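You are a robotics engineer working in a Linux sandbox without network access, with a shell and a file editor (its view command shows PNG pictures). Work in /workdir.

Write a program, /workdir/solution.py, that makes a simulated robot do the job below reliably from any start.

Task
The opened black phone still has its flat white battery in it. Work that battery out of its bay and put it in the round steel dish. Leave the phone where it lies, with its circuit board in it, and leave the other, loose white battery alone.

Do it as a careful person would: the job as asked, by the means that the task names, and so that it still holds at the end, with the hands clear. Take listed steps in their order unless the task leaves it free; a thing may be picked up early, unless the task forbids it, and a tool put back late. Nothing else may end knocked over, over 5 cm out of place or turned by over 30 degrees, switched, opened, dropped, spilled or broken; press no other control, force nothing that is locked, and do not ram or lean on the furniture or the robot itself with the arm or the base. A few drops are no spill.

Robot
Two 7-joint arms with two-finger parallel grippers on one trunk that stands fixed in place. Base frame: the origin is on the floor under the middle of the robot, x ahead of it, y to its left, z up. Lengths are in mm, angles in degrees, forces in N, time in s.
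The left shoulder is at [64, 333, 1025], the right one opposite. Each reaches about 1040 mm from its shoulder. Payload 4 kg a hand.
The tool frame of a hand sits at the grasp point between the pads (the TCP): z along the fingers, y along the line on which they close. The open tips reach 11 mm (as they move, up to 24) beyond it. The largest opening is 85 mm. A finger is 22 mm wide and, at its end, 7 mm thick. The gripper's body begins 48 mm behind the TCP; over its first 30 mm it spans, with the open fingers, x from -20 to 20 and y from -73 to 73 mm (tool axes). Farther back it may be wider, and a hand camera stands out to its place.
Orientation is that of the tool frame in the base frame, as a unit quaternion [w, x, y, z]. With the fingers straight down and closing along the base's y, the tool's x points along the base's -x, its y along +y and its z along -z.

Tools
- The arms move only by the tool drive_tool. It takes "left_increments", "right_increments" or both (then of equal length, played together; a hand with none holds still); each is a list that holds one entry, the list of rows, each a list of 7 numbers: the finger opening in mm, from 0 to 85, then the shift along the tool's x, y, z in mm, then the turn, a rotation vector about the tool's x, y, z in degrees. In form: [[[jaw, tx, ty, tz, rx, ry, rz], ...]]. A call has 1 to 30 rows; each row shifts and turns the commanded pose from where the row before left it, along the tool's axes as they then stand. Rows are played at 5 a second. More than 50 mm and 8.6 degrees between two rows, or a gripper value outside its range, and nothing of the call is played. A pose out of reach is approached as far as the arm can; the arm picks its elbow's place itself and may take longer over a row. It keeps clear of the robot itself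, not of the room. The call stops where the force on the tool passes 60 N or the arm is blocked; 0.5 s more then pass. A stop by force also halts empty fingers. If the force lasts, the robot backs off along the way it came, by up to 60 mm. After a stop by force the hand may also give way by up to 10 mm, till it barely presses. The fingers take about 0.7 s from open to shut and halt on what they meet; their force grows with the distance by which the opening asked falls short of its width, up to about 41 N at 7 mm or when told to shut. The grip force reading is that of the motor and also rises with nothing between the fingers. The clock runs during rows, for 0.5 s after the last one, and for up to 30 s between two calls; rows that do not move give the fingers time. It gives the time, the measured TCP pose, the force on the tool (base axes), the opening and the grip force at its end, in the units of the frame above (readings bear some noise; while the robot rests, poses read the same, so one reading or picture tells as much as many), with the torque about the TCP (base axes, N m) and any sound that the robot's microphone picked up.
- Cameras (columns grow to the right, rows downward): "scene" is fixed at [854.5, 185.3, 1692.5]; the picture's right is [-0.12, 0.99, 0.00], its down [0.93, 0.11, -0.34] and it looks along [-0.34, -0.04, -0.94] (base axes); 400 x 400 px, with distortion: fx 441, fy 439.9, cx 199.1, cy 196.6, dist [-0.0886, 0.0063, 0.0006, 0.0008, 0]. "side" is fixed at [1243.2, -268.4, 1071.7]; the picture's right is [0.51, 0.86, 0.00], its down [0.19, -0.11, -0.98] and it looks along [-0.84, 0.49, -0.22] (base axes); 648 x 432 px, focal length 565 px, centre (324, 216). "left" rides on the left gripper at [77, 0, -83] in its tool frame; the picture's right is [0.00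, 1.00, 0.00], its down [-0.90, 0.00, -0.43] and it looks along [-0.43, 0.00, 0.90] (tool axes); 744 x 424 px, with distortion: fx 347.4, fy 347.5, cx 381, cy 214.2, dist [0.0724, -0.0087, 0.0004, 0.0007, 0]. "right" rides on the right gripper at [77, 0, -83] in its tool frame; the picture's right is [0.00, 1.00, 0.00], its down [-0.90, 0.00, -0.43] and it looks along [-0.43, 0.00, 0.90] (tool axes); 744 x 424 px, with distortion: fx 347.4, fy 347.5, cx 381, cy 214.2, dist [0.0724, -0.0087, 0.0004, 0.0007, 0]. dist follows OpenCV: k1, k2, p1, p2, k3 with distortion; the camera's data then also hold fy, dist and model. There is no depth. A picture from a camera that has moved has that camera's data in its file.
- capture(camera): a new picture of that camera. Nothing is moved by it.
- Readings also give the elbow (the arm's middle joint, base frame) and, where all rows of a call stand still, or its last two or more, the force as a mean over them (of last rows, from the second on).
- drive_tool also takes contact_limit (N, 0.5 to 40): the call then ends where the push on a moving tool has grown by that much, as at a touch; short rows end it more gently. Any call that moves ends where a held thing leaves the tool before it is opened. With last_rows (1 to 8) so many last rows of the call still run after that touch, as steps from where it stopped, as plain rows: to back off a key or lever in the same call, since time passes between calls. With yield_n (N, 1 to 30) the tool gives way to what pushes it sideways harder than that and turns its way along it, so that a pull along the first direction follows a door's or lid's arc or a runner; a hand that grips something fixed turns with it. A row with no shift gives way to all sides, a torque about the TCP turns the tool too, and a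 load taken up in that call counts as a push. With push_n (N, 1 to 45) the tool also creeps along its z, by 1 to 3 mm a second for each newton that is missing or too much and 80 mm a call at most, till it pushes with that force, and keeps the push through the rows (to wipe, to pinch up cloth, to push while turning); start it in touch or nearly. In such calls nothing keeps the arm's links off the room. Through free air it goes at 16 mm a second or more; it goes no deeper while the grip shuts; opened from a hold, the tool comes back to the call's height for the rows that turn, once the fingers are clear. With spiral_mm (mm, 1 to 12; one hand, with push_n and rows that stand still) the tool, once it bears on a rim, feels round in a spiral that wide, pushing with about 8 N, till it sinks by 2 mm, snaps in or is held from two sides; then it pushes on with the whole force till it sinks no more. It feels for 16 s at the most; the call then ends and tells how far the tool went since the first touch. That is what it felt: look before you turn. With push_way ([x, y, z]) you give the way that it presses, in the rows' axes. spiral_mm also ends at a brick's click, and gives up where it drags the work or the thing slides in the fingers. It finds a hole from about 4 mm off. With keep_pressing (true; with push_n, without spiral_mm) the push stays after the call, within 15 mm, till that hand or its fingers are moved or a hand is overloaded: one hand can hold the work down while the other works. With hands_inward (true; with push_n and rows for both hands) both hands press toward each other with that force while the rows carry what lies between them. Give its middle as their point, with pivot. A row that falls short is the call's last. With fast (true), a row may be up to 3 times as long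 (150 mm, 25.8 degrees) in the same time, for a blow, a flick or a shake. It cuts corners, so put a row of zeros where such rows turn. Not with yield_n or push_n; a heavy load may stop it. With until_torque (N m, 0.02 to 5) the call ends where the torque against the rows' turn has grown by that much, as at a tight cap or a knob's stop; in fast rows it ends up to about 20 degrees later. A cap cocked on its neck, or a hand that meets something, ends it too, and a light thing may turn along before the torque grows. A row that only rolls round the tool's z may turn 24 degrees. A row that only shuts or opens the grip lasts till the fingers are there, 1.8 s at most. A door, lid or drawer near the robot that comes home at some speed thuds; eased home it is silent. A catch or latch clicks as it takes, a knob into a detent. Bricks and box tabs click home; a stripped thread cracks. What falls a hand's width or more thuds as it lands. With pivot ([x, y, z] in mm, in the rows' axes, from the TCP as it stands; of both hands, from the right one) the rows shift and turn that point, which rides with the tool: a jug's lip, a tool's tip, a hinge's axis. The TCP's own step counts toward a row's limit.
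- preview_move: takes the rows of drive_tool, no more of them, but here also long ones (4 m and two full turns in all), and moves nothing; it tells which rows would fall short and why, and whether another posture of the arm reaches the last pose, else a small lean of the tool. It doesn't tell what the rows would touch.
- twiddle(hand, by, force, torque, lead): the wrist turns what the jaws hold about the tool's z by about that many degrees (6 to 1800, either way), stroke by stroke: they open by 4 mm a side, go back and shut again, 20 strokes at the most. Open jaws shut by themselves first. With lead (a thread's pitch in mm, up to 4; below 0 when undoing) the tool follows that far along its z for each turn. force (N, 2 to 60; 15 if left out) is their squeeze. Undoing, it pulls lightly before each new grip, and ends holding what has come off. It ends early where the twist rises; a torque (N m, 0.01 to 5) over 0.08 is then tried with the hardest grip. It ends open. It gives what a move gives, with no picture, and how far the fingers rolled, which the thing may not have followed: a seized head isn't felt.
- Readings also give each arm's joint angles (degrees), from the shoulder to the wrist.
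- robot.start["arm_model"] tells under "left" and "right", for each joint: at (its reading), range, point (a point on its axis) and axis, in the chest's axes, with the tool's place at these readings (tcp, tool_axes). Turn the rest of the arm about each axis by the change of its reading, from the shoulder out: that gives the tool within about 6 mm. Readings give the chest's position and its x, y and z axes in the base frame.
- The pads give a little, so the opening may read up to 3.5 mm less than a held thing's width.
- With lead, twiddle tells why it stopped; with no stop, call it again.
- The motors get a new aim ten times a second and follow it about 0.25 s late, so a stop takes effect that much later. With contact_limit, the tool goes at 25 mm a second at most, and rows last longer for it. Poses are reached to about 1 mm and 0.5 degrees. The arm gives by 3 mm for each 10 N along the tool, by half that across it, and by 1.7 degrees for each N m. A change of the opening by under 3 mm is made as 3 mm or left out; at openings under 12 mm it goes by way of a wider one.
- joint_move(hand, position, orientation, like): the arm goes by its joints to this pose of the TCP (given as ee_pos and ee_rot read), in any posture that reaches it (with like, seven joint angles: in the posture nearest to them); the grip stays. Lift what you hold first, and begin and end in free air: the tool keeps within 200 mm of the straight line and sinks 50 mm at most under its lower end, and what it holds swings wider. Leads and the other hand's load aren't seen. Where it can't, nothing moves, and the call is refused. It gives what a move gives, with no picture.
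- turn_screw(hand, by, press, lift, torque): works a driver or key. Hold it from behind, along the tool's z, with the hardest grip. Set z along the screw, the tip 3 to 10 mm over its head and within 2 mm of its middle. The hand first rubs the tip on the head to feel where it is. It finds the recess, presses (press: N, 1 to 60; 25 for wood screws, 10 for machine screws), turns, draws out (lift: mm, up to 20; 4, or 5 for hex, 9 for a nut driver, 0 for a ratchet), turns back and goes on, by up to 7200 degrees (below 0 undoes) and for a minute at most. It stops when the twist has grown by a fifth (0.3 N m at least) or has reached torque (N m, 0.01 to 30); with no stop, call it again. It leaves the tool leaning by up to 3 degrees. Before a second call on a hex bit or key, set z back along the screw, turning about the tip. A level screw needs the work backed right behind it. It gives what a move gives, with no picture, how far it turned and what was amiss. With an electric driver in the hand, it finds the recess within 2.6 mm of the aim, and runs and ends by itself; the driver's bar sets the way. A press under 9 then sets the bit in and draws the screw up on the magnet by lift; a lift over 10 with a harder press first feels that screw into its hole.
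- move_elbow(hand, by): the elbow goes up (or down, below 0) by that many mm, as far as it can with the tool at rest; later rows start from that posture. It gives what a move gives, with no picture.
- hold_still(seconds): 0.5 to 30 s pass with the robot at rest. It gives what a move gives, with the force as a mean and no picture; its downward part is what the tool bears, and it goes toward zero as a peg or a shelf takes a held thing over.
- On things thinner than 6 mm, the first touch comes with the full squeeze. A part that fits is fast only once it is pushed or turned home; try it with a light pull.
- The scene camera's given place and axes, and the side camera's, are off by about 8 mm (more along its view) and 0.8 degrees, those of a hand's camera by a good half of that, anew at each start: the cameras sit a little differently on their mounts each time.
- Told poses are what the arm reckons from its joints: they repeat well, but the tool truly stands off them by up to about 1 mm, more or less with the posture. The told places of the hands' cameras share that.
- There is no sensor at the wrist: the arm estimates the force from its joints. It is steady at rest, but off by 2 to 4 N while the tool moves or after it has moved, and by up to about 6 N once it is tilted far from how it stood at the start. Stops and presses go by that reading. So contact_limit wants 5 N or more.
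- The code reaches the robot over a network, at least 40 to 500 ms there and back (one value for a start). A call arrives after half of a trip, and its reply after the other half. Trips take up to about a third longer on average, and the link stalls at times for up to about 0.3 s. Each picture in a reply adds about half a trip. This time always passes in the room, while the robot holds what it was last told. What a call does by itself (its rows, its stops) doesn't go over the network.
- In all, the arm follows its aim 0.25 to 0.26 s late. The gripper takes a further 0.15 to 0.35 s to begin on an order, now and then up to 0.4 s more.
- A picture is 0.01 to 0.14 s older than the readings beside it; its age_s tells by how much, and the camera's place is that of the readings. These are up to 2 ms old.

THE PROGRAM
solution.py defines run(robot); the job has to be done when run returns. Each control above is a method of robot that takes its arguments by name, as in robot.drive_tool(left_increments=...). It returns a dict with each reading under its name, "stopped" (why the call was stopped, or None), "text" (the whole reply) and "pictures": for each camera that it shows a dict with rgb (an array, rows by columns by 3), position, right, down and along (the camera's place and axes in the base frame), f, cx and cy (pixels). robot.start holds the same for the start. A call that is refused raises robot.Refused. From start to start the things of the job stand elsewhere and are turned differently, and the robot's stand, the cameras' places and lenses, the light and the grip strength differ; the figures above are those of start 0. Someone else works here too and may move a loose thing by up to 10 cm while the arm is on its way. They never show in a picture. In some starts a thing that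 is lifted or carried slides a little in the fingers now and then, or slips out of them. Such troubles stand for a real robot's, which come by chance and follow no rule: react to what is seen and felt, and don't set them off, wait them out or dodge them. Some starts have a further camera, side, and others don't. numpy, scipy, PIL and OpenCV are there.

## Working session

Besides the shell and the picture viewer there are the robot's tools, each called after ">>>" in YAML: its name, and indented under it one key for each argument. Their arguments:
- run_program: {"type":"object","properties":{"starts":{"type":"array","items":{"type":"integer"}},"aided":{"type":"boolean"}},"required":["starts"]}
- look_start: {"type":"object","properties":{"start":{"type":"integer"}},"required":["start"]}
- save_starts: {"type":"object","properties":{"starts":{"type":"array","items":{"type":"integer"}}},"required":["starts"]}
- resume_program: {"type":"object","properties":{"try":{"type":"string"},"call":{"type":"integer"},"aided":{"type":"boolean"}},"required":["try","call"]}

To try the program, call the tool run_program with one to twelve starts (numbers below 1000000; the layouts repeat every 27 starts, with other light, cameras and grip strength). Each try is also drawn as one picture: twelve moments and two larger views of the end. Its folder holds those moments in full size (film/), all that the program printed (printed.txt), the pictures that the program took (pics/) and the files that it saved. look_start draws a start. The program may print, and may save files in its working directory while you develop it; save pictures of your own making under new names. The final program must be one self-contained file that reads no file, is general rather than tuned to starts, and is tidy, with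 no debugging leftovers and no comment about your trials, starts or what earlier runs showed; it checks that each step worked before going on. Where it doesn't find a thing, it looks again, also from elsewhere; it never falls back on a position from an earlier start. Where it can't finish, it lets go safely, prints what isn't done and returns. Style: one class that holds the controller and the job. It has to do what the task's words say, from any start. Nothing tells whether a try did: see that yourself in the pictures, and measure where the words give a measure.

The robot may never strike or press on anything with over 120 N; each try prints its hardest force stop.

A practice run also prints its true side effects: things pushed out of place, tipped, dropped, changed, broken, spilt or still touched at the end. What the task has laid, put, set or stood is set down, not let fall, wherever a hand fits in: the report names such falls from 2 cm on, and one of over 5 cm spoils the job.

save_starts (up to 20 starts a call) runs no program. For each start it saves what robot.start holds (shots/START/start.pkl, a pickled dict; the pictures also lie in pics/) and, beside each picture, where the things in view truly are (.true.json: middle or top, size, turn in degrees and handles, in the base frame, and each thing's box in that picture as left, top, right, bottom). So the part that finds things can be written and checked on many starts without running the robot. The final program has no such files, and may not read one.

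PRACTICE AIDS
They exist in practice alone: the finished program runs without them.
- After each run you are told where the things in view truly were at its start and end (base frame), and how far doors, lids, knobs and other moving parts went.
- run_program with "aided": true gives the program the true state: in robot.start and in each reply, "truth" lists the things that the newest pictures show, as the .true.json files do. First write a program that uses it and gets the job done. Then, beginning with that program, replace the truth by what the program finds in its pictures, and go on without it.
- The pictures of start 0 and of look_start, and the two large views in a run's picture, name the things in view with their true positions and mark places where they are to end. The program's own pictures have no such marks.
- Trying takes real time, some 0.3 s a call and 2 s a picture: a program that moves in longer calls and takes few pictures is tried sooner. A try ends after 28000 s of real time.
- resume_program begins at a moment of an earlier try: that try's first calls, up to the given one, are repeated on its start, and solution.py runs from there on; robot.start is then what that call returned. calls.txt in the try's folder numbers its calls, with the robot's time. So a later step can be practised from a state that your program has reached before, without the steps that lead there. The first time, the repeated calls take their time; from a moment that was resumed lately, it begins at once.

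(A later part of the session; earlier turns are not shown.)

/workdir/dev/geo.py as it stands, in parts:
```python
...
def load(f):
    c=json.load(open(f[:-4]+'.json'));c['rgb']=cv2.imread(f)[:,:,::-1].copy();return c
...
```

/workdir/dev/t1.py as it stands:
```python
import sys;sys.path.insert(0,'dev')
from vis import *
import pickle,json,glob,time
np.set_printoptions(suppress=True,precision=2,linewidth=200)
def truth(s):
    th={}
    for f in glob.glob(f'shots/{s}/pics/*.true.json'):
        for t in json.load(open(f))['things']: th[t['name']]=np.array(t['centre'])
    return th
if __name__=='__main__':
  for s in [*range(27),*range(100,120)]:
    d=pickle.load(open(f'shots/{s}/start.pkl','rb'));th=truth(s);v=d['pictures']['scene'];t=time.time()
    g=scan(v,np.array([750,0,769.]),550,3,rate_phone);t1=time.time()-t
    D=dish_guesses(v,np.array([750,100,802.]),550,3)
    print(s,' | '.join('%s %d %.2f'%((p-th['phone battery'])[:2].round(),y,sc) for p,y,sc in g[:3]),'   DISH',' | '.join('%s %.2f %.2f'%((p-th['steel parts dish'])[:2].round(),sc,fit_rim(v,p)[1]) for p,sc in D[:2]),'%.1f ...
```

>>> run_program:
  starts: [25,20]
  aided: true

```text
start 25: the program ran to its end; ended at 241 s after 182 calls; force stops 0; side effects: none; picture: runs/017_start25/film.png
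truly, at the start (base frame, mm): phone battery middle [673.0, -183.0, 767.0], turned -92.0 degrees; steel parts dish middle [941.0, 60.0, 781.0], turned 92.0 degrees; camera gasket middle [682.0, -24.0, 763.0], turned -58.0 degrees; sprung arm of the tweezers middle [656.0, -314.0, 767.0], turned to 4.2 degrees (shut 4.0, open 0.0); steel tweezers middle [657.0, -312.0, 763.0], turned 52.0 degrees
truly, at the end (base frame, mm): phone battery middle [664.0, -183.0, 768.0], turned -94.0 degrees; steel parts dish middle [941.0, 60.0, 781.0], turned 92.0 degrees; opened phone middle [661.0, -170.0, 765.0], turned -94.0 degrees; repair mat middle [725.0, -192.0, 762.0], turned -90.0 degrees; main board middle [665.0, -115.0, 766.0], turned -94.0 degrees; board screw middle [662.0, -113.0, 764.0], turned -94.0 degrees; sprung arm of the tweezers middle [655.0, -314.0, 767.0], turned to 4.2 degrees (shut 4.0, open 0.0); steel tweezers middle [657.0, -312.0, 763.0], turned 52.0 degrees; pry tool middle [725.0, -307.0, 763.0], turned -126.0 degrees; cleaning brush middle [787.0, -250.0, 772.0], turned -118.0 degrees; speaker cover middle [753.0, -67.0, 763.0], turned -104.0 degrees; camera gasket middle [682.0, -24.0, 763.0], turned -58.0 degrees; sim card middle [820.0, -112.0, 762.0], turned -88.0 degrees; precision screwdriver middle [814.0, -289.0, 770.0], turned -120.0 degrees; sim tray middle [813.0, -68.0, 765.0], turned -85.0 degrees; screwdriver swivel cap middle [784.0, -342.0, 770.0], turned to -0.0 degrees (shut 0.0, open 360.0)
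truly, parts that move: sprung arm of the tweezers turns from 4 (shut) to 0 (open) degrees: 4.2 at the start, 4.2 to 4.2 on the way, 4.2 at the end; screwdriver swivel cap turns from 0 (shut) to 360 (open) degrees: -0 at the start, -0 to -0 on the way, -0 at the end

start 20: the program ran to its end; ended at 249 s after 183 calls; force stops 0; side effects: none; picture: runs/017_start20/film.png
truly, at the start (base frame, mm): phone battery middle [673.0, 48.0, 767.0], turned -92.0 degrees; steel parts dish middle [721.0, 367.0, 781.0], turned -53.0 degrees; sprung arm of the tweezers middle [656.0, -83.0, 767.0], turned to 4.2 degrees (shut 4.0, open 0.0); steel tweezers middle [658.0, -81.0, 763.0], turned 52.0 degrees; opened phone middle [673.0, 61.0, 765.0], turned -92.0 degrees; pry tool middle [726.0, -76.0, 763.0], turned -126.0 degrees; main board middle [675.0, 116.0, 766.0], turned -92.0 degrees; repair mat middle [725.0, 39.0, 762.0], turned -90.0 degrees
truly, at the end (base frame, mm): phone battery middle [669.0, 46.0, 767.0], turned -92.0 degrees; steel parts dish middle [721.0, 367.0, 781.0], turned -53.0 degrees; opened phone middle [669.0, 60.0, 765.0], turned -92.0 degrees; repair mat middle [725.0, 39.0, 762.0], turned -90.0 degrees; main board middle [672.0, 115.0, 766.0], turned -92.0 degrees; board screw middle [669.0, 118.0, 764.0], turned -92.0 degrees; sprung arm of the tweezers middle [656.0, -84.0, 767.0], turned to 4.2 degrees (shut 4.0, open 0.0); pry tool middle [726.0, -76.0, 763.0], turned -126.0 degrees; cleaning brush middle [788.0, -19.0, 772.0], turned -118.0 degrees; steel tweezers middle [658.0, -81.0, 763.0], turned 52.0 degrees; speaker cover middle [753.0, 164.0, 763.0], turned -104.0 degrees; fingerprint sensor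 middle [789.0, 133.0, 763.0], turned -94.0 degrees; camera gasket middle [682.0, 207.0, 763.0], turned -58.0 degrees; sim card middle [820.0, 119.0, 762.0], turned -88.0 degrees; precision screwdriver middle [814.0, -59.0, 770.0], turned -120.0 degrees; sim card middle [820.0, 140.0, 762.0], turned 3.0 degrees
truly, parts that move: sprung arm of the tweezers turns from 4 (shut) to 0 (open) degrees: 4.2 at the start, 4.2 to 4.2 on the way, 4.2 at the end; screwdriver swivel cap turns from 0 (shut) to 360 (open) degrees: -0 at the start, -0 to -0 on the way, -0 at the end
```

```bash
cd /workdir && for s in 25 20; do grep -h '^R ' runs/017_start$s/log.txt | tr -s ' ' | cut -c3-; echo; done
```

```text
L18 dz1.5 62: lat -0.1 g 68.4 r 0.8>1.3 t 1.2 gap 62.8 2N > 2N OK 772.0 roll 0.1
L18 dz1.5 61.5: lat 0.2 g 68.0 r 1.0>1.8 t 1.2 gap 62.8 34N > 2N stop FAIL 767.0 roll -0.4
L18 dz1.5 60: lat 0.2 g 68.0 r 0.8>1.4 t 1.6 gap 62.8 17N > 21N OK 772.0 roll -0.0
L18 dz0.8 62: lat -0.2 g 68.0 r 0.3>1.6 t 1.4 gap 62.8 3N > 3N OK 772.0 roll 0.3
COCKED L18 dz0.8 61.5: lat 0.3 g 68.0 r 0.2>1.5 t 2.0 gap 63.1 21N > 35N OK 773.0 roll -1.2
COCKED L18 dz0.8 60: lat -0.4 g 68.0 r 0.3>1.5 t 1.6 gap 63.1 17N > 18N OK 774.0 roll -1.9
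COCKED L10 dz1.5 62: lat 1.0 g 68.4 r 0.7>2.7 t 1.4 gap 63.1 1N > 2N OK 772.0 roll -1.9
L10 dz1.5 61.5: lat 0.5 g 68.0 r 1.1>2.3 t 1.8 gap 63.1 17N > 20N OK 773.0 roll -2.2
COCKED L10 dz1.5 60: lat 0.1 g 68.4 r 0.9>1.4 t 1.8 gap 63.1 17N > 17N OK 773.0 roll -2.2
COCKED L10 dz0.8 62: lat 0.7 g 68.4 r 0.7>1.4 t 1.4 gap 63.1 2N > 1N OK 772.0 roll -2.0
COCKED L10 dz0.8 61.5: lat -0.1 g 68.0 r 0.2>1.6 t 1.6 gap 63.1 21N > 21N OK 773.0 roll -2.7
COCKED L10 dz0.8 60: lat -0.2 g 68.4 r 0.1>1.8 t 1.7 gap 63.1 17N > 16N OK 773.0 roll -2.8
COCKED L0 dz1.5 62: lat -0.3 g 68.4 r 1.1>1.5 t 1.4 gap 63.1 2N > 2N OK 774.0 roll -2.7
COCKED L0 dz1.5 61.5: lat 0.2 g 68.0 r 1.1>1.6 t 1.6 gap 63.1 17N > 17N OK 774.0 roll -2.4
COCKED L0 dz1.5 60: lat -0.2 g 68.4 r 0.7>1.9 t 2.1 gap 63.1 21N > 21N OK 773.0 roll -2.5
COCKED L0 dz0.8 62: lat 0.1 g 68.4 r 0.3>1.1 t 1.4 gap 63.1 2N > 2N OK 773.0 roll -2.6
COCKED L0 dz0.8 61.5: lat 0.3 g 68.0 r 0.3>1.4 t 1.5 gap 63.1 17N > 21N OK 773.0 roll -2.4
COCKED L0 dz0.8 60: lat -0.6 g 68.4 r 0.3>1.7 t 1.4 gap 63.1 17N > 17N OK 772.0 roll -2.5

L18 dz1.5 62: lat -1.4 g 68.4 r -1.4>0.0 t 1.4 gap 62.9 2N > 1N OK 774.0 roll 0.1
COCKED L18 dz1.5 61.5: lat -1.2 g 68.0 r -0.8>0.1 t 1.7 gap 63.3 18N > 18N OK 773.0 roll -1.9
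L18 dz1.5 60: lat 1.0 g 68.4 r 1.5>1.9 t 1.7 gap 62.9 19N > 19N OK 775.0 roll -0.3
COCKED L18 dz0.8 62: lat 0.0 g 68.4 r 0.3>1.7 t 1.5 gap 63.3 2N > 1N OK 773.0 roll -1.8
COCKED L18 dz0.8 61.5: lat -0.1 g 68.0 r 0.3>1.7 t 1.6 gap 63.3 18N > 14N OK 772.0 roll -1.9
COCKED L18 dz0.8 60: lat -1.1 g 68.4 r 0.9>2.1 t 1.4 gap 63.3 18N > 19N OK 772.0 roll -2.0
COCKED L10 dz1.5 62: lat -0.3 g 68.4 r 0.8>1.6 t 1.3 gap 63.3 1N > 2N OK 773.0 roll -2.0
COCKED L10 dz1.5 61.5: lat 0.6 g 68.0 r 1.8>2.2 t 1.3 gap 62.9 18N > 18N OK 774.0 roll -1.0
COCKED L10 dz1.5 60: lat 0.1 g 68.4 r 0.7>2.0 t 1.6 gap 62.9 19N > 19N OK 773.0 roll -1.5
COCKED L10 dz0.8 62: lat -0.2 g 68.4 r 0.2>2.3 t 1.7 gap 63.3 3N > 3N OK 772.0 roll -1.8
L10 dz0.8 61.5: lat -0.0 g 68.0 r 0.1>2.0 t 1.7 gap 62.9 19N > 15N OK 773.0 roll 0.2
L10 dz0.8 60: lat 0.2 g 68.4 r 0.5>2.1 t 1.4 gap 62.9 19N > 19N OK 773.0 roll -0.0
COCKED L0 dz1.5 62: lat -0.5 g 68.4 r 1.7>1.8 t 1.4 gap 63.3 2N > 2N OK 773.0 roll -2.1
COCKED L0 dz1.5 61.5: lat -0.1 g 68.0 r 0.4>3.5 t 2.0 gap 62.3 1N > 0N FAIL 767.0 roll -0.0
L0 dz1.5 60: lat -0.1 g 68.8 r -1.3>2.4 t 1.8 gap 60.8 0N > 0N FAIL 767.0 roll -1.2
L0 dz0.8 62: lat -1.3 g 68.4 r 0.5>2.0 t 1.4 gap 62.9 0N > 0N FAIL 767.0 roll 0.0
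L0 dz0.8 61.5: lat 0.2 g 68.0 r 0.2>5.9 t 1.8 gap 62.3 0N > 0N FAIL 767.0 roll -0.1
L0 dz0.8 60: lat -1.0 g 68.4 r 5.6>5.7 t 1.3 gap 60.4 0N > 0N FAIL 767.0 roll 0.1
```

```bash
cd /workdir && python - <<'E'
import sys;sys.path.insert(0,'dev')
from t1 import *
for s in range(27):
    d=pickle.load(open(f'shots/{s}/start.pkl','rb'));th=truth(s)
    print(s,np.round(th['phone battery'][:2]),np.round(th['steel parts dish'][:2]),np.round(d['left_ee_pos']),np.round(d['right_ee_pos']),np.round(d['left_elbow']),np.round(d['right_elbow']),np.round(d['left_ee_rot'],1))
print(d['arm_model']['left']['range'])
E
```

```text
0 [755.  34.] [697. 360.] [ 422.  342. 1121.] [ 448. -107. 1080.] [ 114.  276. 1439.] [ 204. -304. 1419.] [0. 0. 1. 0.]
1 [723.  59.] [710. 423.] [ 471.  414. 1084.] [ 492. -528. 1110.] [ 216.  229. 1402.] [ 244. -335. 1403.] [0. 0. 1. 0.]
2 [673. 146.] [749. 417.] [ 411.  421. 1117.] [ 376.  -22. 1099.] [ 110.  330. 1443.] [ 154. -244. 1426.] [0. 0. 1. 0.]
3 [673. -47.] [777. 224.] [ 478.  259. 1054.] [ 443. -126. 1118.] [ 185.  355. 1426.] [ 196. -321. 1423.] [0. 0. 1. 0.]
4 [ 723. -154.] [776. 115.] [ 421.  185. 1082.] [ 492. -232. 1067.] [ 150.  339. 1436.] [ 246. -427. 1390.] [0. 0. 1. 0.]
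5 [ 673. -110.] [642. 233.] [ 394.  236. 1117.] [ 505. -200. 1048.] [  97.  335. 1444.] [ 248. -376. 1398.] [0. 0. 1. 0.]
6 [654. -16.] [827. 264.] [ 544.  351. 1040.] [ 449. -100. 1092.] [ 253.  238. 1387.] [ 206. -298. 1418.] [-0. -0.  1.  0.]
7 [723.  19.] [766. 362.] [ 432.  329. 1073.] [ 538.  -76. 1015.] [ 139.  223. 1424.] [ 299. -276. 1367.] [0. 0. 1. 0.]
8 [ 723. -167.] [737. 144.] [ 424.  180. 1099.] [ 421. -185. 1070.] [ 152.  336. 1435.] [ 181. -384. 1424.] [ 0. -0.  1.  0.]
9 [ 723. -132.] [646. 257.] [ 463.  284. 1083.] [ 439. -135. 1119.] [ 158.  349. 1433.] [ 192. -329. 1424.] [-0.  0.  1.  0.]
10 [673. 102.] [687. 401.] [ 382.  387. 1123.] [ 498. -515. 1060.] [ 123.  208. 1423.] [ 255. -317. 1397.] [ 0.  0.  1. -0.]
11 [ 773. -123.] [801. 221.] [ 482.  250. 1055.] [ 326. -555. 1063.] [ 204.  388. 1416.] [  92. -356. 1444.] [0. 0. 1. 0.]
12 [688. -16.] [706. 305.] [ 425.  339. 1122.] [ 466. -579. 1056.] [ 134.  218. 1424.] [ 237. -367. 1405.] [0. 0. 1. 0.]
13 [ 773. -166.] [890. 294.] [ 386.  250. 1123.] [ 330. -550. 1097.] [  87.  347. 1444.] [  89. -352. 1444.] [ 0. -0.  1.  0.]
14 [ 773. -183.] [748. 130.] [ 423.  181. 1080.] [ 482. -252. 1061.] [ 155.  339. 1435.] [ 251. -466. 1375.] [0. 0. 1. 0.]
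15 [ 723. -141.] [761. 204.] [ 403.  221. 1119.] [ 436. -147. 1090.] [ 109.  333. 1443.] [ 189. -341. 1425.] [0. 0. 1. 0.]
16 [ 723. -184.] [742. 242.] [ 404.  220. 1109.] [ 414. -201. 1120.] [ 113.  338. 1442.] [ 184. -416. 1418.] [-0.  0.  1.  0.]
17 [ 723. -198.] [757. 141.] [ 429.  166. 1115.] [ 527. -252. 1014.] [ 169.  342. 1431.] [ 268. -421. 1379.] [ 0. -0.  1.  0.]
18 [ 673. -139.] [704. 350.] [ 480.  255. 1025.] [ 517. -168. 1035.] [ 211.  400. 1411.] [ 267. -353. 1390.] [0. 0. 1. 0.]
19 [ 673. -110.] [724. 139.] [ 512.  184. 1029.] [ 424. -178. 1122.] [ 249.  345. 1401.] [ 167. -359. 1431.] [0. 0. 1. 0.]
20 [673.  48.] [721. 367.] [ 331.  320. 1033.] [ 454.  -72. 1077.] [  96.  115. 1385.] [ 214. -274. 1412.] [0. 0. 1. 0.]
21 [723. -86.] [872. 205.] [ 484.  246. 1057.] [ 513. -181. 1045.] [ 207.  386. 1415.] [ 262. -367. 1392.] [0. 0. 1. 0.]
22 [652. -16.] [667. 258.] [ 399.  230. 1093.] [ 442. -126. 1121.] [ 109.  347. 1442.] [ 194. -319. 1424.] [0. 0. 1. 0.]
23 [638. -16.] [749. 381.] [ 436.  391. 1087.] [ 450.  -96. 1082.] [ 133.  318. 1439.] [ 207. -294. 1417.] [0. 0. 1. 0.]
24 [723.  32.] [755. 391.] [ 440.  318. 1103.] [ 454.  -81. 1027.] [ 131.  262. 1434.] [ 226. -285. 1409.] [ 0.  0.  1. -0.]
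25 [ 673. -183.] [941.  60.] [ 443.  123. 1104.] [ 401. -227. 1119.] [ 196.  318. 1423.] [ 150. -418. 1427.] [0. 0. 1. 0.]
26 [723.  71.] [748. 427.] [ 492.  390. 1052.] [ 457.  -50. 1015.] [ 209.  263. 1413.] [ 235. -259. 1401.] [ 0. -0.  1.  0.]
[[-175.0, 175.0], [-126.0, 126.0], [-175.0, 175.0], [2.0, 145.0], [-175.0, 175.0], [-117.0, 117.0], [-175.0, 175.0]]
```

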